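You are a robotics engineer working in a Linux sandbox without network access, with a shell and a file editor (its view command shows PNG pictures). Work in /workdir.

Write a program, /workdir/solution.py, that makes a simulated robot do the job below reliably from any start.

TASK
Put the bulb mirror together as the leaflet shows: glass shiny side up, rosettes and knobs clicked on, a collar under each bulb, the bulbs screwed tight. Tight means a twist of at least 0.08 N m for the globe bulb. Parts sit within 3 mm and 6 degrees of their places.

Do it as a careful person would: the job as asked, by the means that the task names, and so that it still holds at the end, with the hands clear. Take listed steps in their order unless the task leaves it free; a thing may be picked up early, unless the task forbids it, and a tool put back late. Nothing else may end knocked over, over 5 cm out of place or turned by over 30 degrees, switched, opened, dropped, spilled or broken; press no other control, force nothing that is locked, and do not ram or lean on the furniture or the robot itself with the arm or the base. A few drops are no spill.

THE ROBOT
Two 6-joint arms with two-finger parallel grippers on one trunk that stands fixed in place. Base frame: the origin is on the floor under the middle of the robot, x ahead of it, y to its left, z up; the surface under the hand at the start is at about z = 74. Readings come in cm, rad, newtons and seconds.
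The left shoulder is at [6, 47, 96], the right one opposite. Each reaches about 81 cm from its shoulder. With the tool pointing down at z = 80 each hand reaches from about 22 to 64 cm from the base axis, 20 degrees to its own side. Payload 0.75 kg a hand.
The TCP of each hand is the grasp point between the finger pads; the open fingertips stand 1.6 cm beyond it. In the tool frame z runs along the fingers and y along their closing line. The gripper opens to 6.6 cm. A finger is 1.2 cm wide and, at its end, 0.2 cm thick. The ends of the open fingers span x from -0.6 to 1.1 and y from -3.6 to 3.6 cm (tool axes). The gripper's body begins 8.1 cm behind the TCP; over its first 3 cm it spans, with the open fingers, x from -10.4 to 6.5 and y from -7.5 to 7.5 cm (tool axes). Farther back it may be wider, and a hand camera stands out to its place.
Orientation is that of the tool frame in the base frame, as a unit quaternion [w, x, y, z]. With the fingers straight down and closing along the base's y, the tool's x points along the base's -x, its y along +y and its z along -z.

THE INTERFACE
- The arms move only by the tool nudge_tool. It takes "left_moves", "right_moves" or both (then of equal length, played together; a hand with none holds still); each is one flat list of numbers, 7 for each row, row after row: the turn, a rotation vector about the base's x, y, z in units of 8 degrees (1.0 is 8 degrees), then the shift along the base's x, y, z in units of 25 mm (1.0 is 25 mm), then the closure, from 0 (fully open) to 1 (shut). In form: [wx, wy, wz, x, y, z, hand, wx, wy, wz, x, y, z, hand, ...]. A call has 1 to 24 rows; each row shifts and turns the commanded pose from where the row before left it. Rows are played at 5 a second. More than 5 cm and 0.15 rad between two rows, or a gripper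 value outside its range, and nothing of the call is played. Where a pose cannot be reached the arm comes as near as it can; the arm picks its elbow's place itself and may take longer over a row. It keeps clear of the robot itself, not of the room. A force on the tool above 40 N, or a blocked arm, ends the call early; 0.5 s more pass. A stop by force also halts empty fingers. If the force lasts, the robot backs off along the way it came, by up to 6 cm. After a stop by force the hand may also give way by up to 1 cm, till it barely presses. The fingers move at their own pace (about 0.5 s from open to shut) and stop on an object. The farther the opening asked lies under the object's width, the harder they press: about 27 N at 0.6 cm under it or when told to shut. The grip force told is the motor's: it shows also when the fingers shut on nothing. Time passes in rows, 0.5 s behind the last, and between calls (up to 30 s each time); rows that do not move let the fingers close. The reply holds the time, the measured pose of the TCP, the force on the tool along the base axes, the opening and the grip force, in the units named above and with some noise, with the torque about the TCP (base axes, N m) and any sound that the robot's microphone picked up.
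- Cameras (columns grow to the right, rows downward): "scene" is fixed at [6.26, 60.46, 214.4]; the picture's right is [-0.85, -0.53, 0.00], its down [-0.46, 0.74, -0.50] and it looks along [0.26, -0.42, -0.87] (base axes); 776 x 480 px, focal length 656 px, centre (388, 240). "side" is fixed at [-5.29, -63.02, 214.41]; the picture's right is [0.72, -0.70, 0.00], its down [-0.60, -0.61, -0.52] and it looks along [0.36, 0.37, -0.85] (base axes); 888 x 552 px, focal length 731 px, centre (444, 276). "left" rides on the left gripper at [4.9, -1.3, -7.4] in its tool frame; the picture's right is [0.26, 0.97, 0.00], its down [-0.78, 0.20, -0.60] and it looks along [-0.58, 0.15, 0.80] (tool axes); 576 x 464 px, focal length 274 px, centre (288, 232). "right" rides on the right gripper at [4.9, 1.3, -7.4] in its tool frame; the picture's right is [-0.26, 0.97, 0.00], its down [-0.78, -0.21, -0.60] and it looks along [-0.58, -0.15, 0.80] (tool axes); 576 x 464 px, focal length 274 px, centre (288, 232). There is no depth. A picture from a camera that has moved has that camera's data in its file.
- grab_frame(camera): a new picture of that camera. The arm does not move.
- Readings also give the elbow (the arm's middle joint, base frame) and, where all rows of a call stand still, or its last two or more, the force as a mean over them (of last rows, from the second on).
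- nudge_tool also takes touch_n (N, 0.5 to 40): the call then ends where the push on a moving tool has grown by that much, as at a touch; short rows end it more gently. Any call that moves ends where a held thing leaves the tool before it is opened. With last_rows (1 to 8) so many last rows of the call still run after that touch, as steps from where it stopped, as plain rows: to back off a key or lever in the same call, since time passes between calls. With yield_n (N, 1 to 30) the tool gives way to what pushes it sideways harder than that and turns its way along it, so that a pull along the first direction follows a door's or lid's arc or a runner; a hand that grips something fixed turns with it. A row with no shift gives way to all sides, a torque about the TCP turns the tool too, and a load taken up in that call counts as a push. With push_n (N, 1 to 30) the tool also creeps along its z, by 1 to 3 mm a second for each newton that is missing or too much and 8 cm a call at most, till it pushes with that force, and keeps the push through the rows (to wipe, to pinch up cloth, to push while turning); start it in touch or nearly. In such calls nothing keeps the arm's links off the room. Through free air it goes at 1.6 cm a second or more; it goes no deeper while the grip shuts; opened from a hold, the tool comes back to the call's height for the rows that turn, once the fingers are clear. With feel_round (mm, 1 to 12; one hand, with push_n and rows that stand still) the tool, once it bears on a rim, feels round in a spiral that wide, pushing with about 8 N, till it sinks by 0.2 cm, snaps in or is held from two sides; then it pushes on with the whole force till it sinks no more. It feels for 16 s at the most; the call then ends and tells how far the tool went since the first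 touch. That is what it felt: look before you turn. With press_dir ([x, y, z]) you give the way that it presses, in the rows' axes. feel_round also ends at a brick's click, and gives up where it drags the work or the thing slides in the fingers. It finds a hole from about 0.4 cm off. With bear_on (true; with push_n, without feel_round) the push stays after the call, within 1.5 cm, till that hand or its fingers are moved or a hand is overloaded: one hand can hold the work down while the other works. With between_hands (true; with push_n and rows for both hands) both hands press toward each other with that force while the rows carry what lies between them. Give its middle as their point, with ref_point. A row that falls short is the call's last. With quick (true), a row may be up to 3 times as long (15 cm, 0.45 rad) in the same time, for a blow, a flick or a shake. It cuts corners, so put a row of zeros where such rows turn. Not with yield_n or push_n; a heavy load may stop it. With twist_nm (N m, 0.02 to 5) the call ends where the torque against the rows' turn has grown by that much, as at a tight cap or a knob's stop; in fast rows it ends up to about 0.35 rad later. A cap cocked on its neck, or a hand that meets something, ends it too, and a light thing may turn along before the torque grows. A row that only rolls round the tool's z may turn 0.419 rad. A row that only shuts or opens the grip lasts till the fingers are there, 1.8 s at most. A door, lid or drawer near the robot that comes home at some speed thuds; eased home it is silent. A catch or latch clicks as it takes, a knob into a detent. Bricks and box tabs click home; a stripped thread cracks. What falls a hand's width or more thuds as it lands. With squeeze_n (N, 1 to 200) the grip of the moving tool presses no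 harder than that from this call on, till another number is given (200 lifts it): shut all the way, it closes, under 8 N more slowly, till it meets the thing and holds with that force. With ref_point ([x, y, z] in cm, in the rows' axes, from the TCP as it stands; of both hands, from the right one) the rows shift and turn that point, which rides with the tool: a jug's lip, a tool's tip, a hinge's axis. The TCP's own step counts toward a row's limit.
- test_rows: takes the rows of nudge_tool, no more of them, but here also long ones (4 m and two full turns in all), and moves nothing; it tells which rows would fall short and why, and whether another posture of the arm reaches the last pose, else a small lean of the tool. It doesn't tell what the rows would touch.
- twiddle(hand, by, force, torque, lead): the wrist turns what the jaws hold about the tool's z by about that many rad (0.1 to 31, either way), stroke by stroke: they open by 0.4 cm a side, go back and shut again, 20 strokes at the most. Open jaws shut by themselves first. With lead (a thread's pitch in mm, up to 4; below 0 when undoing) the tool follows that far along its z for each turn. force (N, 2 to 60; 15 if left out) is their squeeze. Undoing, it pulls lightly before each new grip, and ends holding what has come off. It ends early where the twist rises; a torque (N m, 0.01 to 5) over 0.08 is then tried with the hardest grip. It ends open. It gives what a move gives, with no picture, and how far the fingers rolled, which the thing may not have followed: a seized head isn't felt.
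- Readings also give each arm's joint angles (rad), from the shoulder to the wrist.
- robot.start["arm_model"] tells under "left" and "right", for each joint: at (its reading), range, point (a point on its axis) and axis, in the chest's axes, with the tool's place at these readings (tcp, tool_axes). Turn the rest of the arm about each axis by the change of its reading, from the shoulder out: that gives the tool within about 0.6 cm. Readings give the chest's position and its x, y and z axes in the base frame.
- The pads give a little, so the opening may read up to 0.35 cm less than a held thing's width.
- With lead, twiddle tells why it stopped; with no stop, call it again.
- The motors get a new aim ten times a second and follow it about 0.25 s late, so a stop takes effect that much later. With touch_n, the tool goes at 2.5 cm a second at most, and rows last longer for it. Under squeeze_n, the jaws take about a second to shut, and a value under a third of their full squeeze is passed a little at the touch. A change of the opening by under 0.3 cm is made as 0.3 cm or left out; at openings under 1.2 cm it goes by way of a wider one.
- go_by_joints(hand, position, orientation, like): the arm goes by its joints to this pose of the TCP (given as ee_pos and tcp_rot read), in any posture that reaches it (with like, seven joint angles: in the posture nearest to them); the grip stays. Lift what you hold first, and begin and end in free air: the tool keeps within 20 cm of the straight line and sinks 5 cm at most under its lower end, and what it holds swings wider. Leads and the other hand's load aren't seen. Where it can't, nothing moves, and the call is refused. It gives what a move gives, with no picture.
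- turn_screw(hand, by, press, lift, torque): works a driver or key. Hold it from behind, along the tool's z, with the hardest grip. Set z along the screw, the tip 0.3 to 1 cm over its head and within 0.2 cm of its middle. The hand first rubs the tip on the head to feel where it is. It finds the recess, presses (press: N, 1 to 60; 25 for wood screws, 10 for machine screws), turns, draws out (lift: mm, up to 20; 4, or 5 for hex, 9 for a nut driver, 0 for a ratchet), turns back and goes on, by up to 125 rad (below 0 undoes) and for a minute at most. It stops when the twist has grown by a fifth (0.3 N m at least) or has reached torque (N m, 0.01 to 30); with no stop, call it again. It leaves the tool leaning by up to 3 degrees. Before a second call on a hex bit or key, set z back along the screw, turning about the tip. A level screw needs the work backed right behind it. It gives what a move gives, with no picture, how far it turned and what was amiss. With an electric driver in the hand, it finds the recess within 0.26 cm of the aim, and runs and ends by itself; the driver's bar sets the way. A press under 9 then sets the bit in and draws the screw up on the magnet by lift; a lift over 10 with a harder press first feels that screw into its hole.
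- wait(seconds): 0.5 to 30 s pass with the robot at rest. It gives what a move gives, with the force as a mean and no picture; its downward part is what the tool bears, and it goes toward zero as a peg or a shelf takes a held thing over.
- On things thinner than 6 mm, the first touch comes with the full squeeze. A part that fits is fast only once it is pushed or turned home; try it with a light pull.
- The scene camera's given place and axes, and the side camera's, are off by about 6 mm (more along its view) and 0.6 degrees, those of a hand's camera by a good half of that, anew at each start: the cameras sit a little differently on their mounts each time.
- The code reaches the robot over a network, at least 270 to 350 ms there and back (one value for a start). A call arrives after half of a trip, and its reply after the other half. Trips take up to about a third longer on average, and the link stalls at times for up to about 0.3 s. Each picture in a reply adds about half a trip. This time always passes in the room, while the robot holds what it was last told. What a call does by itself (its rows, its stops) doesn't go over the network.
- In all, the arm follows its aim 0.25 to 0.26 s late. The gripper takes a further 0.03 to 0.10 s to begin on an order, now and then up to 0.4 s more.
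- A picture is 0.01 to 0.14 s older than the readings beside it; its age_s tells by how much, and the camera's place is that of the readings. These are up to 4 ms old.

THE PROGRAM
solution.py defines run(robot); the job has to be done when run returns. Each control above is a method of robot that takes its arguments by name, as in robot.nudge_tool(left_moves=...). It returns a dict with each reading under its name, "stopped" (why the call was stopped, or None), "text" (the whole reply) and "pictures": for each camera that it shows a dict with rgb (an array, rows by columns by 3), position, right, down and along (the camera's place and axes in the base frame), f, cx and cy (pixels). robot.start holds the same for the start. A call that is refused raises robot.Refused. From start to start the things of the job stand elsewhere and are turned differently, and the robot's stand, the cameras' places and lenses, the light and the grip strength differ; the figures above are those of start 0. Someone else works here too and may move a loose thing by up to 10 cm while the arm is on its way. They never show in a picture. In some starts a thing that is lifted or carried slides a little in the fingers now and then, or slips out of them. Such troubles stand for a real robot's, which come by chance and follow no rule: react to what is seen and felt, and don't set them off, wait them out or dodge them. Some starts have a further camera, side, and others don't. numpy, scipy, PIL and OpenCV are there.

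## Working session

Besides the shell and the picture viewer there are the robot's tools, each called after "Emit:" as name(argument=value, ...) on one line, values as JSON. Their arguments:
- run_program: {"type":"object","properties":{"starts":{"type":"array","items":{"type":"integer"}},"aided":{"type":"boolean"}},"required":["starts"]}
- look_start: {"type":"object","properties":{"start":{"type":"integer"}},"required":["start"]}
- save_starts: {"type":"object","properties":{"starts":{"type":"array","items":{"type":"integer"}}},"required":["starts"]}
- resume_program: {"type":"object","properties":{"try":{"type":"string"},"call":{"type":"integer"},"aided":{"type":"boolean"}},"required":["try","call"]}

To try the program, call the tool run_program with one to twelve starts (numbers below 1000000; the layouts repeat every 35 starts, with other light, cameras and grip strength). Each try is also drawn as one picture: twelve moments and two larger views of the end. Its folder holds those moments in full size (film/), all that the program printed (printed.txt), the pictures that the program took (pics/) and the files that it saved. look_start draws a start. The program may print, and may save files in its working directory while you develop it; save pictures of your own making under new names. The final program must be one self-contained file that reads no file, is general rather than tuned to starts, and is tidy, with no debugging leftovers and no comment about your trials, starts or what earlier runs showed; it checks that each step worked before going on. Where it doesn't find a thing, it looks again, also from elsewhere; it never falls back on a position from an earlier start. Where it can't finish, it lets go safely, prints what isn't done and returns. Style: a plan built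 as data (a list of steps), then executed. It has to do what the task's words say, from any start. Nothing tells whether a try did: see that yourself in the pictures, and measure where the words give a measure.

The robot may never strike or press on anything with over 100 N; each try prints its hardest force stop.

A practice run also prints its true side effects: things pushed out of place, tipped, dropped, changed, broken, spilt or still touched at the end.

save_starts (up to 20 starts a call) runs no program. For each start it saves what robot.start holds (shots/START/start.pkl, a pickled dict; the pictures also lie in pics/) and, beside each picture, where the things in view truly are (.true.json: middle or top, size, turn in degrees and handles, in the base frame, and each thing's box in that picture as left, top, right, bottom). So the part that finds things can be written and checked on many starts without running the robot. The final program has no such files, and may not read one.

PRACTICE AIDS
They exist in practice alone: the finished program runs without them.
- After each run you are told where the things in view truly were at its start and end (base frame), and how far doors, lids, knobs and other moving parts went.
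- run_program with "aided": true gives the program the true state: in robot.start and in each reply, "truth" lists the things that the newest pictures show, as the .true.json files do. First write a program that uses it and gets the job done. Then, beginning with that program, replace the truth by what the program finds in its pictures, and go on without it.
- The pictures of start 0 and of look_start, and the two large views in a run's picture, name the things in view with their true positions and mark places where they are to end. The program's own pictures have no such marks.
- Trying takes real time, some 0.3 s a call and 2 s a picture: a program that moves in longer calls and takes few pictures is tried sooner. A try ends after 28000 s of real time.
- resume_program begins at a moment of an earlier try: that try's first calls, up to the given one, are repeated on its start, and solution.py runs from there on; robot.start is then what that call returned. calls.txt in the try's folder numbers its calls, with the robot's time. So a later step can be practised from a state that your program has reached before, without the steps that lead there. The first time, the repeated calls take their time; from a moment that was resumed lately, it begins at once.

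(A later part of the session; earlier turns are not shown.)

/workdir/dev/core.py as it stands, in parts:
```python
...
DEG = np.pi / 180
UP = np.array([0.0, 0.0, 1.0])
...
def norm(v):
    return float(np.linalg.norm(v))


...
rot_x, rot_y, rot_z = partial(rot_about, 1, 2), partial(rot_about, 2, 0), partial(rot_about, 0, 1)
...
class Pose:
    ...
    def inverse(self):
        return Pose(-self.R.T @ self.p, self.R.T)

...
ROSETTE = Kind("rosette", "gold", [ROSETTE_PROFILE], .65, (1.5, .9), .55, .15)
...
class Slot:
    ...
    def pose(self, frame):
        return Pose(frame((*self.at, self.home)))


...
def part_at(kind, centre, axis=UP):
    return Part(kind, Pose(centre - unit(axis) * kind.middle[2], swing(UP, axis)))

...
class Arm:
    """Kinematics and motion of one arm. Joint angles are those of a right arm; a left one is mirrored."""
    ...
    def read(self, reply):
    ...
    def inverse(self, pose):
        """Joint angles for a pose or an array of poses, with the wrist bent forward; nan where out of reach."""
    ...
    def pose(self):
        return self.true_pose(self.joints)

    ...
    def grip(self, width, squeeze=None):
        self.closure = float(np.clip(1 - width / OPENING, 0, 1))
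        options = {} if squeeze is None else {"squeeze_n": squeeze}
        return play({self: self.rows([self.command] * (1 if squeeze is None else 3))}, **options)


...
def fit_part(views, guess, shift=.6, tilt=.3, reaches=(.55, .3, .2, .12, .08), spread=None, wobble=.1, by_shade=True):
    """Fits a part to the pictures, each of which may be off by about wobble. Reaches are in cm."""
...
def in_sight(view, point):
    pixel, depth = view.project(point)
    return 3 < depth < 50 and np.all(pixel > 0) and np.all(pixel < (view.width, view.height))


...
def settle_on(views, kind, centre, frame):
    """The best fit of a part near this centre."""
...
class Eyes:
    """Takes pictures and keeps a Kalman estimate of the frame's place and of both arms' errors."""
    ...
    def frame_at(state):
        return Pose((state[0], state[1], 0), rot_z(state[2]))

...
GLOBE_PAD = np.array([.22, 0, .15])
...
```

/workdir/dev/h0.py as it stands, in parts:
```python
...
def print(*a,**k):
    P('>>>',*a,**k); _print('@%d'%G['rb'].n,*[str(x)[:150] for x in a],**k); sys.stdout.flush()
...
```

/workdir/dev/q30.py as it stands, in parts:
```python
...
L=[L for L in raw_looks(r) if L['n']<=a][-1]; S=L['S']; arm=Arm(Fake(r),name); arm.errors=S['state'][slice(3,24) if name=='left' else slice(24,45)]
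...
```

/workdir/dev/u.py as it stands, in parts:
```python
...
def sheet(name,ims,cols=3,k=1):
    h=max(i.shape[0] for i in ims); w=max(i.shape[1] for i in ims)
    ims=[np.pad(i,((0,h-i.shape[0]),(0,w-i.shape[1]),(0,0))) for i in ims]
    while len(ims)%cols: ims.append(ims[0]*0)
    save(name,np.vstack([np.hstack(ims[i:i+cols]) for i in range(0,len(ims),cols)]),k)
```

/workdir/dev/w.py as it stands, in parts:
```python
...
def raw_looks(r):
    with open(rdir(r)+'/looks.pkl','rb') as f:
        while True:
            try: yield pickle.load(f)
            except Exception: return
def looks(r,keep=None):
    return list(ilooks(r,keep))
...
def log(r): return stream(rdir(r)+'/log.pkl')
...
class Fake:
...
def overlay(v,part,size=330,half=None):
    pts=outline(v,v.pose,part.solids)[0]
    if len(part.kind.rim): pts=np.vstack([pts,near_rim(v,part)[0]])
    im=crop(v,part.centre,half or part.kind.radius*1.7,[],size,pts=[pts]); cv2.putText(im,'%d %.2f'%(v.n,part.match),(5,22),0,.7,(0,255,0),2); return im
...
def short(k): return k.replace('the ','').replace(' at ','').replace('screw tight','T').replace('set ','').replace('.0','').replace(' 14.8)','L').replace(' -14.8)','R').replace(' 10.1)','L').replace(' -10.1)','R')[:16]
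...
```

View /workdir/v/a.png

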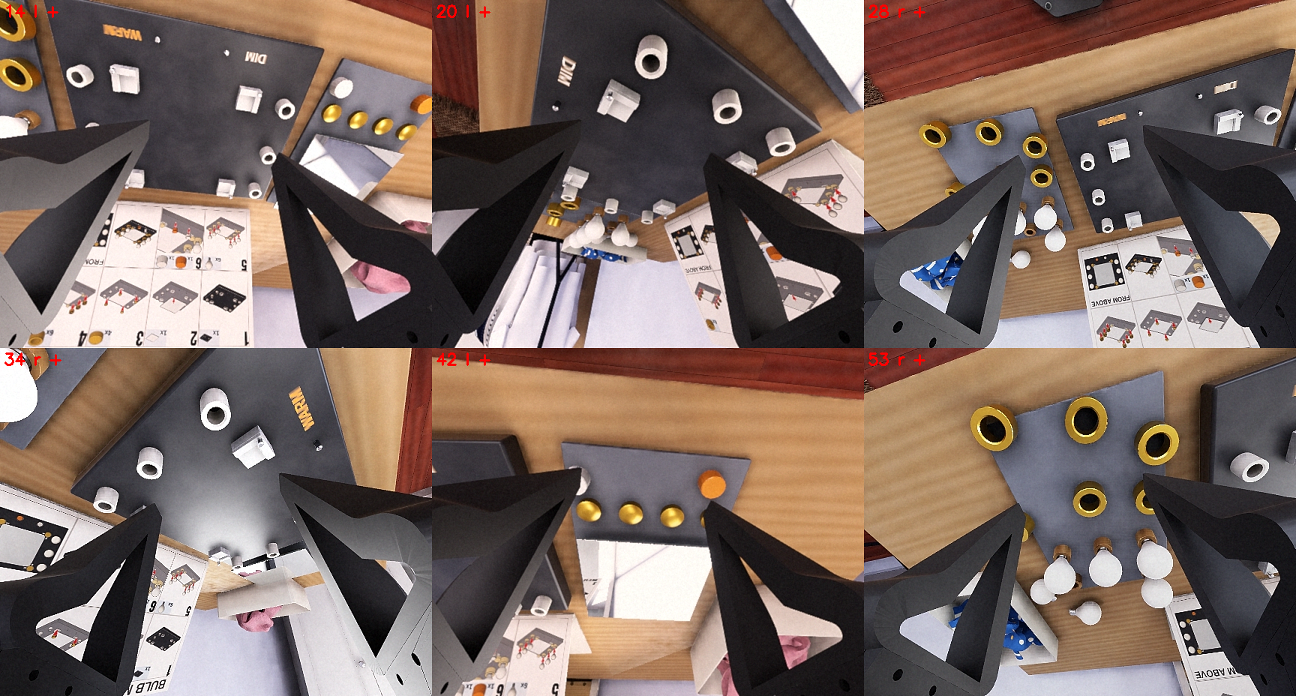

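```bash
cd /workdir/dev; cat q30.py; cat > q42.py <<'E'
from w import *
import re
for r in sys.argv[1:]:
    Ls=[(L['n'],L['tag'],L['S']['state'],L['arm']) for L in raw_looks(r) if L['tag'].startswith('screw')]
    LG=log(r); arms={n:Arm(Fake(r),n) for n in ('left','right')}
    for (n0,tag,state,an),(n1,tag1,_,_) in zip(Ls,Ls[1:]):
        if tag!=tag1 or n1-n0<15: continue
        at=eval(tag.split(' at ')[1]); arm=arms[an]; arm.errors=state[slice(3,24) if an=='left' else slice(24,45)]; F=Eyes.frame_at(state)
        cl,en,op,tw=[],[],[],[]; prev=None
        for n,c,k,rep in LG:
            if n0<n<n1 and an+'_moves' in k:
                arm.read(rep); d=(F.inverse()(arm.pose(GLOBE_PAD))[:2]-at)*10
                if k.get('squeeze_n')==10: cl.append(d); prev='c'
                elif prev=='c': en.append(d); prev='e'; tw.append(arm.twist)
                elif prev=='e' and k.get('squeeze_n')==200: op.append(d); prev=None
        fr=[t['centre'][:2] for n,c,k,rep in LG if n0<=n<=n1 for t in rep.get('truth') or [] if 'frame' in t['name']]
        print(r,short(tag),len(cl),'moved %.1f'%(norm(np.subtract(fr[-1],fr[0]))*10 if fr else -1),'close',''.join(str(min(9,int(round(norm(x))))) for x in cl),'end',''.join(str(min(9,int(round(norm(x))))) for x in en),'tw',' '.join('%d'%(x*100) for x in tw))
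E
python3 q42.py 41_46 41_43 41_57 41_60 41_73 40_53 40_49
```

```text
from w import *
np.set_printoptions(linewidth=200,suppress=True,precision=1)
r,a,b,name=sys.argv[1],int(sys.argv[2]),int(sys.argv[3]),sys.argv[4]; at=eval(sys.argv[5])
L=[L for L in raw_looks(r) if L['n']<=a][-1]; S=L['S']; arm=Arm(Fake(r),name); arm.errors=S['state'][slice(3,24) if name=='left' else slice(24,45)]
fr=Eyes.frame_at(S['state']); c=fr((*at,0)); A=S['arms'][name=='right']; C=A[0].copy(); P=arm.forward(C); print('bias',A[1]*1000); az=heading(c-arm.shoulder); f0=None
for n,cc,k,rep in log(r):
    if L['n']<n<=b and name+'_moves' in k:
        for row in np.reshape(k[name+'_moves'],(-1,7)):
            P=P.moved(np.r_[row[3:6]*2.5,row[:3]*8*DEG])
            for _ in range(3): C=C+np.linalg.solve(arm.jacobian(C),arm.forward(C).step_to(P))
        arm.read(rep); d=arm.pose(GLOBE_PAD)-c; F=[t for t in rep.get('truth',[]) if 'frame' in t['name']]; 
        if F: F=Pose(np.array(F[0]['centre'])*(1,1,0),rot_z((F[0]['yaw']+90)*DEG)).p; f0=F if f0 is None else f0
        print(n,'n%-2d'%(len(k[name+'_moves'])//7),'w%.1f'%arm.width,'pad(r,t)',(rot_z(az).T@d)[:2]*10,'z%.1f'%d[2],'T',np.round((C-arm.joints-arm.sag(arm.joints))*1000).astype(int),'q',np.round(arm.joints,2) if n<a+6 else '',(rot_z(az).T@(F-f0))[:2]*10 if len(F) else '')
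41_46 T bulb(11,L 12 moved 13.4 close 112334689999 end 112223457899 tw 2 8 1 7 5 4 13 11 19 12 8 0
41_46 T bulb(11,L 18 moved 1.0 close 110112222222332223 end 121112223322223332 tw 27 23 24 19 23 25 23 23 24 18 28 24 17 20 23 25 22 12
41_46 T bulb(11,R 22 moved 5.0 close 1321223212222222223233 end 1233445444444444455566 tw 5 7 6 4 5 5 10 8 10 5 5 5 3 8 9 5 8 9 5 8 18 23
41_46 T bulb(2.5,L 15 moved 0.0 close 122231121412222 end 211110110212111 tw 6 6 6 4 4 4 3 5 2 6 13 25 9 22 22
41_46 T bulb(2.5,R 12 moved 0.0 close 100011011012 end 110110112121 tw 7 4 8 5 11 9 4 6 6 4 28 23
41_46 T bulb(-6,L 12 moved 0.0 close 001110111111 end 110011200201 tw 2 3 6 4 6 3 7 5 4 6 21 19
41_46 T bulb(-6,R 14 moved 0.0 close 11111011101101 end 11021111210101 tw 6 8 4 5 6 7 7 8 7 7 20 16 22 23
41_43 T bulb(11,L 12 moved 0.0 close 100010101201 end 111111211113 tw 9 2 5 8 3 4 11 6 7 6 19 28
41_43 T bulb(11,R 21 moved 1.0 close 021010110211011000001 end 121010111211111101212 tw 4 6 6 4 7 4 2 7 7 5 5 4 6 6 7 6 0 13 14 27 19
41_43 T bulb(2.5,L 12 moved 0.0 close 101101101121 end 001100101112 tw 2 9 3 6 7 3 3 5 8 6 28 21
41_43 T bulb(2.5,R 12 moved 0.0 close 212120221111 end 312121221112 tw 7 6 7 7 6 7 8 11 6 7 25 28
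41_43 T bulb(-6,L 12 moved 0.0 close 211111111111 end 211110111112 tw 4 8 2 3 10 7 5 6 5 7 24 26
41_43 T bulb(-6,R 12 moved 0.0 close 113021011111 end 112111111103 tw 5 5 6 6 5 2 6 4 5 5 24 25
41_57 T bulb(11,L 14 moved 0.0 close 12111111212211 end 21110101101022 tw 6 9 8 4 5 5 3 5 6 6 21 11 17 20
41_57 T bulb(11,R 16 moved 1.0 close 0111231022123231 end 1111221122123010 tw 5 7 4 10 7 6 6 3 3 6 7 1 14 16 21 21
41_57 T bulb(2.5,L 14 moved 0.0 close 22101110110110 end 31211111112344 tw 6 1 11 9 6 7 7 2 5 7 19 15 21 20
41_57 T bulb(2.5,R 12 moved 0.0 close 111112130101 end 121111121113 tw 6 8 5 4 6 0 7 3 6 4 19 17
41_57 T bulb(-6,L 14 moved 0.0 close 01001001000010 end 11001001001222 tw 6 3 4 4 7 3 5 6 5 4 11 15 19 21
41_57 T bulb(-6,R 12 moved 0.0 close 210110111011 end 211111111112 tw 8 2 5 5 7 3 3 6 6 5 18 19
41_60 T bulb(11,L 12 moved 0.0 close 111111131131 end 111011121110 tw 6 7 6 4 6 6 8 -1 11 5 32 27
41_60 T bulb(11,R 15 moved 1.4 close 222222222222212 end 111112211121113 tw 10 8 5 6 0 7 5 7 4 6 -5 -3 9 31 24
41_60 T bulb(2.5,L 13 moved 0.0 close 1110011101110 end 1111111101234 tw 5 5 2 0 7 5 3 5 4 3 15 28 21
41_60 T bulb(2.5,R 13 moved 1.0 close 1101011010010 end 1211001011032 tw 2 9 10 4 3 0 8 4 1 -1 0 18 24
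41_60 T bulb(-6,L 13 moved 0.0 close 2111110110000 end 2111010110122 tw 3 4 7 7 3 3 0 7 5 -5 6 25 20
41_60 T bulb(-6,R 13 moved 0.0 close 1113111111211 end 0112111111242 tw 9 7 8 7 3 -1 5 6 2 -4 13 20 28
41_73 T bulb(11,L 12 moved 0.0 close 000100121111 end 001001011012 tw 5 6 4 5 6 5 5 4 6 5 31 21
41_73 T bulb(11,R 16 moved 0.0 close 2211111111111111 end 2111111111111211 tw 3 4 9 8 6 4 9 4 6 5 4 5 5 7 32 32
41_73 T bulb(2.5,L 12 moved 0.0 close 111102011020 end 101111111113 tw 6 3 4 1 6 1 8 7 7 9 23 23
41_73 T bulb(2.5,R 13 moved 0.0 close 1111111111112 end 1111111111122 tw 8 9 8 7 4 9 5 9 8 1 14 26 23
41_73 T bulb(-6,L 12 moved 0.0 close 100010010101 end 111111101012 tw 6 1 4 2 6 6 6 5 3 5 27 26
41_73 T bulb(-6,R 12 moved 0.0 close 010110111230 end 111211011112 tw 8 8 7 4 9 4 8 8 8 2 24 21
40_53 T bulb(11,L 14 moved 0.0 close 10012011211100 end 00112111200122 tw 4 2 3 4 6 4 7 5 4 5 22 13 22 23
40_53 T bulb(11,R 14 moved 0.0 close 01100001012102 end 00101111011111 tw 9 2 3 9 3 6 5 2 5 4 5 14 25 21
40_53 T bulb(2.5,L 12 moved 0.0 close 101111111011 end 111111211211 tw 3 13 3 7 3 4 5 4 11 6 23 23
40_53 T bulb(2.5,R 13 moved 1.0 close 1011011121111 end 1110112021212 tw 4 3 3 8 2 8 6 3 6 4 7 17 21
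40_53 T bulb(-6,L 12 moved 1.0 close 111111011111 end 110111111101 tw 8 9 6 14 9 5 6 7 9 6 21 30
40_53 T bulb(-6,R 12 moved 0.0 close 022111001001 end 120122111100 tw 5 5 7 6 7 8 8 6 4 5 26 28
40_49 T bulb(11,L 12 moved 1.4 close 101122312221 end 011122212112 tw 4 6 3 7 7 7 8 4 4 8 21 22
40_49 T bulb(11,R 16 moved 1.0 close 1111101131110123 end 2000010010000111 tw 5 10 7 7 6 7 10 7 7 6 8 15 20 17 7 21
40_49 T bulb(2.5,L 15 moved 0.0 close 011210211112111 end 011100211102221 tw 6 1 4 6 7 3 6 6 6 6 18 15 16 21 17
40_49 T bulb(2.5,R 15 moved 0.0 close 101010000011200 end 202111110111223 tw 8 7 8 4 4 8 8 6 6 7 15 19 13 23 23
40_49 T bulb(-6,L 16 moved 0.0 close 1011111021111121 end 1101001100333223 tw 6 8 8 10 9 4 5 9 4 6 19 15 9 21 12 22
40_49 T bulb(-6,R 14 moved 0.0 close 10000111011011 end 11110101002312 tw 6 7 6 -1 4 0 4 4 7 2 16 8 20 23
```

```bash
cd /workdir/dev; cat src/c_vision2.py; cat ed.py
```

```text
# ---------------------------------------------------------------- finding parts

PART_CONTRAST = 18


def roundness(views, kind, centres):
    """How much the pictures look like a part of this kind at each of these centres, from 0 to 1."""
    angles = np.linspace(0, 2 * np.pi, 12, endpoint=False)
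    total, weight = np.zeros(len(centres)), np.full(len(centres), .4)
    for view in views:
        pixels, depth = view.project(centres)
        seen = view.usable(pixels) & (depth > 5) & (depth < 45)
        if not seen.any():
            continue
        offset = (pixels[seen] - view.centre) / view.f
        slant = np.sqrt(1 + (offset ** 2).sum(1))[:, None, None]
        around = np.column_stack([np.cos(angles), np.sin(angles)])[None]
        spokes = (around + offset[:, None] * (around * offset[:, None]).sum(2, keepdims=True) / (1 + slant)) \
            * (kind.ball * view.f / depth[seen])[:, None, None]
        inner, outer = (pixels[seen, None] + spokes * share for share in (.72, 1.3))
        usable = view.usable(inner) & view.usable(outer)
        fall = view.sample(view.shades[kind.shade], inner) - view.sample(view.shades[kind.shade], outer)
        total[seen] += (np.clip(fall / 70, -.5, 1) * usable).mean(1)
        weight[seen] += usable.mean(1)
    return total / weight


def near_rim(view, part):
    """The stretch of a part's top rim that runs across it in the picture: places, pixels and normals."""
    points = part.pose(part.kind.rim)
    pixels = view.project(points)[0]
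    along = np.roll(pixels, -1, 0) - np.roll(pixels, 1, 0)
    normals = np.column_stack([along[:, 1], -along[:, 0]]) / (np.linalg.norm(along, axis=1, keepdims=True) + 1e-6)
    feet = part.pose(part.kind.rim * (1, 1, 0))
    facing = ((feet - part.pose.p) * (view.pose.p - feet)).sum(1) > 0
    keep = facing & (abs(((view.project(feet)[0] - pixels) * normals).sum(1)) > 2.5) & view.usable(pixels)
    return points[keep], pixels[keep], normals[keep]


def part_edges(view, part, slide, reach, by_shade):
    """Points on a part's outline and rim, their normals, how far off their edges lie, and how strong those are.

    With by_shade only edges at which the part's shade ends count; without, any change of colour does at close reach.
    """
    span = max(1.5, reach * view.f / view.project(part.centre)[1])
    points, pixels, normals = outline(view, view.pose, part.solids)
    if not len(points):
        return points, normals, *np.zeros((3, 0))
    pixels = pixels + normals * slide[2] + slide[:2]
    image = view.shades["white"] if part.kind.shade == "white" else view.rich
    offsets, strength = find_edges(view, image, pixels, normals, span, cap=90)
    if reach < .2:
        offsets += find_edges(view, view.colour, pixels + normals * offsets[:, None], normals, 1)[0]
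    if reach < .4 and not by_shade:
        offsets, strength = np.where(strength > PART_CONTRAST, (offsets, strength),
                                     find_edges(view, view.colour, pixels, normals, span))
    found = [(points, normals, np.ones(len(points)), offsets, strength)]
    if reach < .4 and len(part.kind.rim):
        points, pixels, normals = near_rim(view, part)
        if len(points):
            found.append((points, normals, np.zeros(len(points)),
                          *find_edges(view, view.colour, pixels + slide[:2], normals, span)))
    return [np.concatenate(column) for column in zip(*found)]


def fit_part(views, guess, shift=.6, tilt=.3, reaches=(.55, .3, .2, .12, .08), spread=None, wobble=.1, by_shade=True):
    """Fits a part to the pictures, each of which may be off by about wobble. Reaches are in cm."""
    views = [view for view in views if in_sight(view, guess.centre)]
    start = Pose(guess.centre, guess.pose.R)
    scales = [view.f / view.project(guess.centre)[1] for view in views]
    slides = [spread for scale in scales for spread in (wobble * scale, wobble * scale, .4)]
    covariance = np.diag(np.array([shift] * 3 + [tilt] * 3 + slides) ** 2)
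    if spread is not None:
        covariance[:6, :6] = spread

    def part_after(step):
        pose = start.moved(step[:6])
        return part_at(guess.kind, pose.p, pose.R[:, 2])

    def edges(step, reach):
        part, found = part_after(step), [(np.zeros((0, len(step))), np.zeros(0), np.zeros(0), np.zeros(0))]
        for i, view in enumerate(views):
            points, normals, outer, offsets, strength = part_edges(view, part, step[6 + 3 * i:9 + 3 * i], reach, by_shade)
            rates, own = pixel_rates(view, view.pose, points, normals), np.zeros((len(points), 3 * len(views)))
            own[:, 3 * i:3 * i + 3] = np.column_stack([normals, outer])
            telling = np.where((points - part.centre) @ part.axis < -.8 * GLOBE_R, 2.5, 1)
            found.append((np.hstack([rates, np.cross(points - part.centre, rates), own]), offsets, strength, telling))
        return [np.concatenate(column) for column in zip(*found)]

    fit = fit_pose(edges, covariance, reaches, contrast=PART_CONTRAST, pixels_per_reach=np.mean(scales or [1]))
    part = part_after(fit.step)
    part.match = fit.share * min(1, fit.count / 25) * (min(1, filling(views, part) / .6) if by_shade else 1)
    return part


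def in_sight(view, point):
    pixel, depth = view.project(point)
    return 3 < depth < 50 and np.all(pixel > 0) and np.all(pixel < (view.width, view.height))


def filling(views, part):
    """The share of the part's inside that has its shade in the pictures."""
    points, values = part.pose(ring(.8 * part.kind.radius, part.kind.middle[2] * (1 if part.kind in (BULB, GLOBE) else 1.7))), []
    for view in views:
        pixels = view.project(points)[0]
        values += list(view.sample(view.shades[part.kind.shade], pixels)[view.usable(pixels)])
    return float(np.mean(ramp(np.array(values), 60, 130))) if values else 0.0


def bulb_axes(views, centre):
    """The likeliest axes of a lying bulb whose globe is here."""
    tilts = [t for t in np.arange(55, 116, 10) * DEG if centre[2] - GLOBE_Z * np.cos(t) > TABLE_Z - .3]
    azimuths = np.arange(0, 360, 8) * DEG
    axes = np.array([[level(a) * np.sin(t) + UP * np.cos(t) for a in azimuths] for t in tilts or [np.pi / 2]])
    necks = centre - axes[:, :, None] * np.array([2.6, 3.0, 3.4, 4.0, 4.6])[:, None]
    score = np.zeros(axes.shape[:2])
    for view in (view for view in views if in_sight(view, centre)):
        rays = necks - view.pose.p
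        beside = np.cross(rays, axes[:, :, None])
        beside *= np.array([2.2, 1.9, 1.6, 1.3, 1.3])[:, None] / np.linalg.norm(beside, axis=-1, keepdims=True)
        clear = np.linalg.norm(np.cross(rays, centre - view.pose.p), axis=-1) / np.linalg.norm(rays, axis=-1) > GLOBE_R
        middle, *sides = (view.project(points.reshape(-1, 5, 3))[0] for points in (necks, necks + beside, necks - beside))
        shade = view.shades["white"]
        inside = view.sample(shade, middle)
        fall = np.minimum(inside - sum(view.sample(shade, side) for side in sides) / 2 - 20, inside - (140, 140, 130, 105, 95))
        score += (np.clip(fall / 50, -1, 1) * view.usable(middle) * clear.reshape(-1, 5)).sum(1).reshape(score.shape)
    best = score.max(0)
    peaks = [i for i in np.argsort(-best) if best[i] >= best[np.arange(i - 3, i + 4) % len(best)].max()]
    return [axes[score[:, i].argmax(), i] for i in peaks[:3] if best[i] >= best.max() - 3]


def neck_evidence(view, centre, axes):
    """How well a near picture shows a bulb's neck along each of these axes: its thread's grooves and its sides."""
    side = np.cross(centre - view.pose.p, axes)
    side /= np.linalg.norm(side, axis=1, keepdims=True) + 1e-9
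    front = np.cross(side, axes)

    def colours(heights, radii, azimuths):
        heights, radii, azimuths = (np.reshape(a, (-1, 1)) for a in np.broadcast_arrays(heights, radii, azimuths))
        points = centre + (heights - GLOBE_Z) * axes[:, None] \
            + radii * (np.cos(azimuths) * front[:, None] + np.sin(azimuths) * side[:, None])
        rays, to_globe, pixels = points - view.pose.p, centre - view.pose.p, view.project(points)[0]
        lengths = np.linalg.norm(rays, axis=-1)
        covered = (rays @ to_globe / lengths > np.sqrt(to_globe @ to_globe - GLOBE_R ** 2)) & (lengths > norm(to_globe) - 1)
        return view.sample(view.colour, pixels), view.usable(pixels) & ~covered

    evidence, across = np.zeros(len(axes)), np.array([-45, -22, 0, 22, 45]) * DEG
    for height, half, weight in ((2.06, .22, 3), *((.85 + .277 * k, .14, .5) for k in range(4))):
        (dark, seen), (lower, _), (upper, _) = (colours(height + step, .68, across) for step in (0, -half, half))
        depth = 1 - dark.sum(2) / (np.minimum(lower.sum(2), upper.sum(2)) + 1)
        evidence += weight * ((np.tanh(np.maximum(depth, -.1) / .3) - .1) * seen).mean(1)
    heights, radii = np.array([(.8, .68), (1.1, .68), (1.4, .68), (1.7, .68), (2.5, .89), (2.9, 1.1), (3.3, 1.31)]).T
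    (inner, seen), (outer, _) = (colours(heights, radii + step, [[-90 * DEG], [90 * DEG]]) for step in (-.07, .07))
    return evidence + 2.5 * ((np.tanh(np.linalg.norm(inner - outer, axis=2) / 70) - .25) * seen).mean(1)


def resting_heights(frame, points):
    """For these places, the height of what a part would lie on, and that of an upright bulb's globe."""
    local = frame.inverse()(points)[..., :2]
    on_frame, on_glass = np.all(abs(local) < PLATE_HALF, -1), np.all(abs(local - (GLASS_U, 0)) < GLASS_HALF + 1, -1)
    return np.select([on_glass, on_frame], [WALL_Z, PLATE_Z], MAT_Z - .15), np.where(on_frame, BULB_SLOTS[0].home, MAT_Z) + GLOBE_Z


def settle_on(views, kind, centre, frame):
    """The best fit of a part near this centre."""
    if kind is not BULB:
        return fit_part(views, part_at(kind, centre), tilt=.02 if kind is STAND else .25)
    globe = fit_part(views, part_at(GLOBE, centre), shift=1.0, tilt=.01, reaches=(.6, .3))
    upright = globe.centre[2] > resting_heights(frame, globe.centre)[1] - 1.4
    return max((fit_part(views, part_at(kind, globe.centre, axis), shift=.3, tilt=.02 if upright else .2)
                for axis in ([UP] if upright else bulb_axes(views, globe.centre))), key=lambda part: part.match)


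def find_parts(views, kind, frame, low, high, most=8):
    """The parts of a kind that the pictures show between two corners on the table, best match first."""
    cell = .4
    grid = np.stack(np.meshgrid(np.arange(low[0], high[0], cell), np.arange(low[1], high[1], cell), indexing="ij"), -1) @ np.eye(2, 3)
    floor, upright = resting_heights(frame, grid)
    peaks = []
    for heights in (floor + GLOBE_R, upright) if kind is BULB else (floor + kind.middle[2],):
        centres = grid + UP * heights[..., None]
        votes = np.vstack([roundness(views, kind, rows.reshape(-1, 3)).reshape(rows.shape[:2])
                           for rows in np.array_split(centres, len(centres) // 60 + 1)]).astype(np.float32)
        tops = (votes >= cv2.dilate(votes, np.ones((7, 7)))) & (votes > .22)
        peaks += zip(votes[tops], centres[tops])
    parts = []
    for _, centre in sorted(peaks, key=lambda peak: -peak[0])[:2 * most + 2]:
        if all(norm(centre - part.centre) > kind.radius for part in parts if part.match > .6):
            parts.append(settle_on(views, kind, centre, frame))
    return distinct([part for part in parts if part.match > .3])


def distinct(parts):
    """Of parts that would overlap, keeps the one that matches best."""
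    kept = []
    for part in sorted(parts, key=lambda part: -part.match):
        if all(norm(part.centre - other.centre) > .7 * (part.kind.radius + other.kind.radius) for other in kept):
            kept.append(part)
    return kept


def glass_edges(view, pose):
    """Points along the edges of the glass that face the camera, with their pixels and normals; pose is at its middle."""
    along = np.arange(-GLASS_HALF + .6, GLASS_HALF - .5, .45)
    camera, points, ways = pose.inverse()(view.pose.p), [], []
    for quarter, face in itertools.product(range(4), (1, -1)):
        out, way = level(quarter * np.pi / 2), level((quarter + 1) * np.pi / 2)
        if camera @ out > GLASS_HALF + 2 or camera[2] * face > 0:
            points.append(out * GLASS_HALF + UP * face * GLASS_THICK / 2 + way * along[:, None])
            ways.append(np.tile(way, (len(along), 1)))
    points, ways = pose(np.vstack(points)), np.vstack(ways) @ pose.R.T
    (pixels, depth), ahead = view.project(points), view.project(points + .1 * ways)[0]
    normals = (ahead - pixels)[:, ::-1] * (1, -1) / (np.linalg.norm(ahead - pixels, axis=1, keepdims=True) + 1e-9)
    keep = view.usable(pixels) & (depth > 5)
    return points[keep], pixels[keep], normals[keep]


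def fit_glass(views, guesses, spread, reaches=(6, 4, 2.5, 1.5, 1.5)):
    """The pose of the glass's middle that best fits the pictures, and the share of its edges found there."""
    def fitted(guess):
        def edges(step, reach):
            pose, found = guess.moved(step), [(np.zeros((0, 6)), np.zeros(0), np.zeros(0))]
            for view in views:
                points, pixels, normals = glass_edges(view, pose)
                if len(points):
                    rates = pixel_rates(view, view.pose, points, normals)
                    found.append((np.hstack([rates, np.cross(points - pose.p, rates)]),
                                  *find_edges(view, view.colour, pixels, normals, reach)))
            return [np.concatenate(column) for column in zip(*found)]
        fit = fit_pose(edges, np.diag(np.array(spread) ** 2), reaches, contrast=14)
        return guess.moved(fit.step), fit.share * min(1, fit.count / 80)
    return max(map(fitted, guesses), key=lambda result: result[1])


def find_glass(views, low, high, z):
    """Poses at which a level glass with its top at this height would best fit the edges in the pictures."""
    cell = .2
    xs, ys = np.arange(low[0], high[0], cell), np.arange(low[1], high[1], cell)
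    total, weight = np.zeros((2, len(xs), len(ys)), np.float32), np.full((len(xs), len(ys)), .7, np.float32)
    for view in views:
        top, seen = view.from_above(view.colour, z, xs, ys)
        for axis in (0, 1):
            total[axis] += np.clip(np.linalg.norm(np.gradient(top, axis=axis), axis=2) / 15, 0, 1) * seen
        weight += seen
    slopes = [cv2.GaussianBlur(part / weight, (0, 0), .8) for part in total]
    grid = np.stack(np.meshgrid(*[np.arange(-13.6, 13.7, cell)] * 2, indexing="ij"), -1)
    found = []
    for turn in np.arange(-45, 45, 1.5) * DEG:
        local = abs(grid @ rot_z(turn)[:2, :2])
        sides = [(np.exp(-((local[..., i] - GLASS_HALF) / .25) ** 2) * (local[..., 1 - i] < GLASS_HALF)).astype(np.float32) for i in (0, 1)]
        scores = sum(cv2.matchTemplate(slope, side, cv2.TM_CCORR) for slope, side in zip(slopes, sides))
        i, j = np.unravel_index(scores.argmax(), scores.shape)
        found.append((scores[i, j], Pose((xs[i] + 13.6, ys[j] + 13.6, z - GLASS_THICK / 2), rot_z(turn))))
    return [pose for _, pose in sorted(found, key=lambda entry: -entry[0])[:3]]
def sub(f,a,b,n=1):
    p='/workdir/dev/'+(f if f=='h0.py' else 'src/'+f); s=open(p).read(); assert a in s,(f,a); open(p,'w').write(s.replace(a,b) if n==0 else s.replace(a,b,n))
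def between(f,a,b,new):
    p='/workdir/dev/src/'+f; s=open(p).read(); i=s.index(a); j=s.index(b,i) if b else len(s); open(p,'w').write(s[:i]+new+s[j:])
```

```bash
cd /workdir/dev; grep -h -o "m[01]\.[0-9]*   again" ../runs/04[01]*/detail.txt | sort | uniq -c | head -20; grep -n -B12 -A12 "did not close" ../runs/041_start57/detail.txt | cut -c1-220
```

```text
      1 m0.61   again
      1 m0.62   again
      1 m0.65   again
      4 m0.66   again
      1 m0.67   again
      1 m0.68   again
      3 m0.69   again
      1 m0.70   again
      3 m0.72   again
      6 m0.73   again
      6 m0.74   again
      3 m0.75   again
      1 m0.76   again
      3 m0.77   again
      4 m0.78   again
      6 m0.79   again
      3 m0.80   again
      6 m0.81   again
      2 m0.82   again
      6 m0.83   again
32-  regs --+++ cpu 2
33-#9 call 156 t 309 set the rosette at (-7.6, 10.1)
34-  hop left [45.2 38.8 75.5] m0.97 lean 5 tw 0 open 4.2 -> goal cost 0.2 @156
35-   m1.00   again [ 0.1 -0.5  0.5] 0 
36-   load 0.95 [ 0.29 -0.01  1.07] lean 6 y 0  
37-   load 0.95 [ 0.36 -0.02  0.98] lean 7 y -0 reg 
38-   load 0.93 [ 0.36 -0.02  0.99] lean 7 y -0 reg 
39-   in h[ 2 -3 17]  d[0 0 8]  L[-1  1  3]  L[-1  1  2]  L[-1  1  1]  F 10.1 snap
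40-  regs --+++ cpu 2
41-#11 call 180 t 344 set the rosette at (-7.6, -10.1)
42-  hop left [36.3 48.6 75.5] m0.86 lean 10 tw 0 open 4.2 -> goal cost 0.9 @180
43-   m0.61   again [-0.1  0.5 -0.2] 0  truth[3 2 2] t27
44:>>> set the rosette at (-7.6, -10.1): the fingers did not close on the rosette
45-  search rosette ['[31.2 53.4 74.6] m0.98']
46-  regs +++-+++- cpu 3
47-#11 call 207 t 400 set the rosette at (-7.6, -10.1)
48-  hop left [31.2 53.4 74.6] m0.98 lean -10 tw 0 open 4.2 -> goal cost 1.0 @207
49-   m0.95   again [0.4 1.6 0.2] 0  truth[2 1 0] t0
50-   load 0.85 [ 0.39 -0.01  1.07] lean -10 y 0   truth[3 1 1] t5
51-   load 0.96 [ 0.4  -0.02  1.27] lean -9 y 0 reg  truth[-1  1  1] t1
52-   load 0.95 [ 0.41 -0.03  1.26] lean -9 y 0 reg  truth[0 1 1] t1
53-   in h[ 0 -3 15]  d[ 0 -2  9]  L[ 0 -2  9]  L[ 0 -2  9]  L[ 1 -2  9]  d[ 3 -5 17]  h[ 1 -2 16]  d[0 1 7]  L[0 1 2]  L[1 1 1]  F 8.5 snap
54-  regs --+++ cpu 2
55-#13 call 243 t 452 set the collar at (11.0, 14.8)
56-  hop left [ 34.9 -14.4  75.9] m0.96 lean 30 tw 0 open 5.4 -> goal cost 1.7 @243
```

```bash
cd /workdir/dev; cat > q43.py <<'E'
from w import *
V=looks('41_57',lambda L: L['n']==182 or L['tag']=='map the table')
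v=V[-1]; M=V[:-1]; print(v.truth and [t for t in v.truth if 'rosette' in t['name']])
part=part_at(ROSETTE,np.array([36.3,48.6,75.45]))
ims=[]
for tilt,h in ((.015,.1),(.3,.25)):
  for ax in ([UP] if tilt<.1 else [UP]+[rot_z(a*DEG)@rot_y(.4)@UP for a in (0,90,180,270)]):
    s=fit_part([v],part_at(ROSETTE,part.centre,ax),spread=np.diag(np.array([.3,.3,h,tilt,tilt,tilt])**2),wobble=.02,reaches=(.6,.4,.3,.2,.12,.08)); print(s.centre,s.axis,s.match); ims.append(overlay(v,s))
s=settle_on(M,ROSETTE,part.centre,v.frame); print('map',s.centre,s.axis,s.match)
ims+=[overlay(m,s) for m in M if in_sight(m,s.centre)]
sheet('a',ims,5)
E
python3 q43.py; python3 - <<'E'
import sys; sys.path.insert(0,'/workdir/dev')
from w import *
last=None
for n,c,k,rep in log('41_57'):
    T=[(t['centre'],t['tilt']) for t in rep.get('truth') or [] if 'rosette' in t['name'] and t['centre'][1]>40]
    if T and T!=last and n<200: print(n,T); last=T
E
```

```text
[{'name': 'corner rosette', 'centre': [36.3, 48.9, 75.3], 'size': [3.0, 3.0, 1.4], 'yaw': 11.0, 'tilt': 27, 'foot_top_z': [73.9, 76.7]}, {'name': 'corner rosette', 'centre': [60.5, -0.7, 79.5], 'size': [3.0, 3.0, 1.4], 'yaw': -31.0, 'tilt': 0, 'foot_top_z': [78.8, 80.2]}]
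[36.32 48.63 75.43] [-0.    0.01  1.  ] 0.6075949367088608
[36.32 48.69 75.35] [-0.06  0.28  0.96] 0.8064516129032258
[36.45 48.63 75.37] [0.47 0.13 0.87] 0.691358024691358
[36.29 48.68 75.35] [0.01 0.41 0.91] 0.9253731343283582
[36.23 48.58 75.35] [-0.47 -0.05  0.88] 0.9876543209876543
[36.22 48.59 75.37] [-0.47 -0.05  0.88] 0.9625
map [36.34 48.57 75.34] [-0.04 -0.    1.  ] 0.8779342723004695
1 [([36.4, 48.9, 75.3], 27), ([45.1, 44.5, 75.5], 0)]
82 [([36.3, 49.0, 75.3], 27), ([45.0, 44.5, 75.5], 0)]
135 [([36.3, 48.9, 75.3], 27), ([44.9, 44.5, 75.5], 0)]
137 [([36.3, 48.9, 75.3], 27), ([44.9, 44.5, 78.5], 3)]
138 [([36.3, 48.9, 75.3], 27), ([44.8, 44.5, 78.5], 3)]
139 [([36.3, 48.9, 75.3], 27)]
183 [([31.3, 53.9, 74.7], 0)]
```

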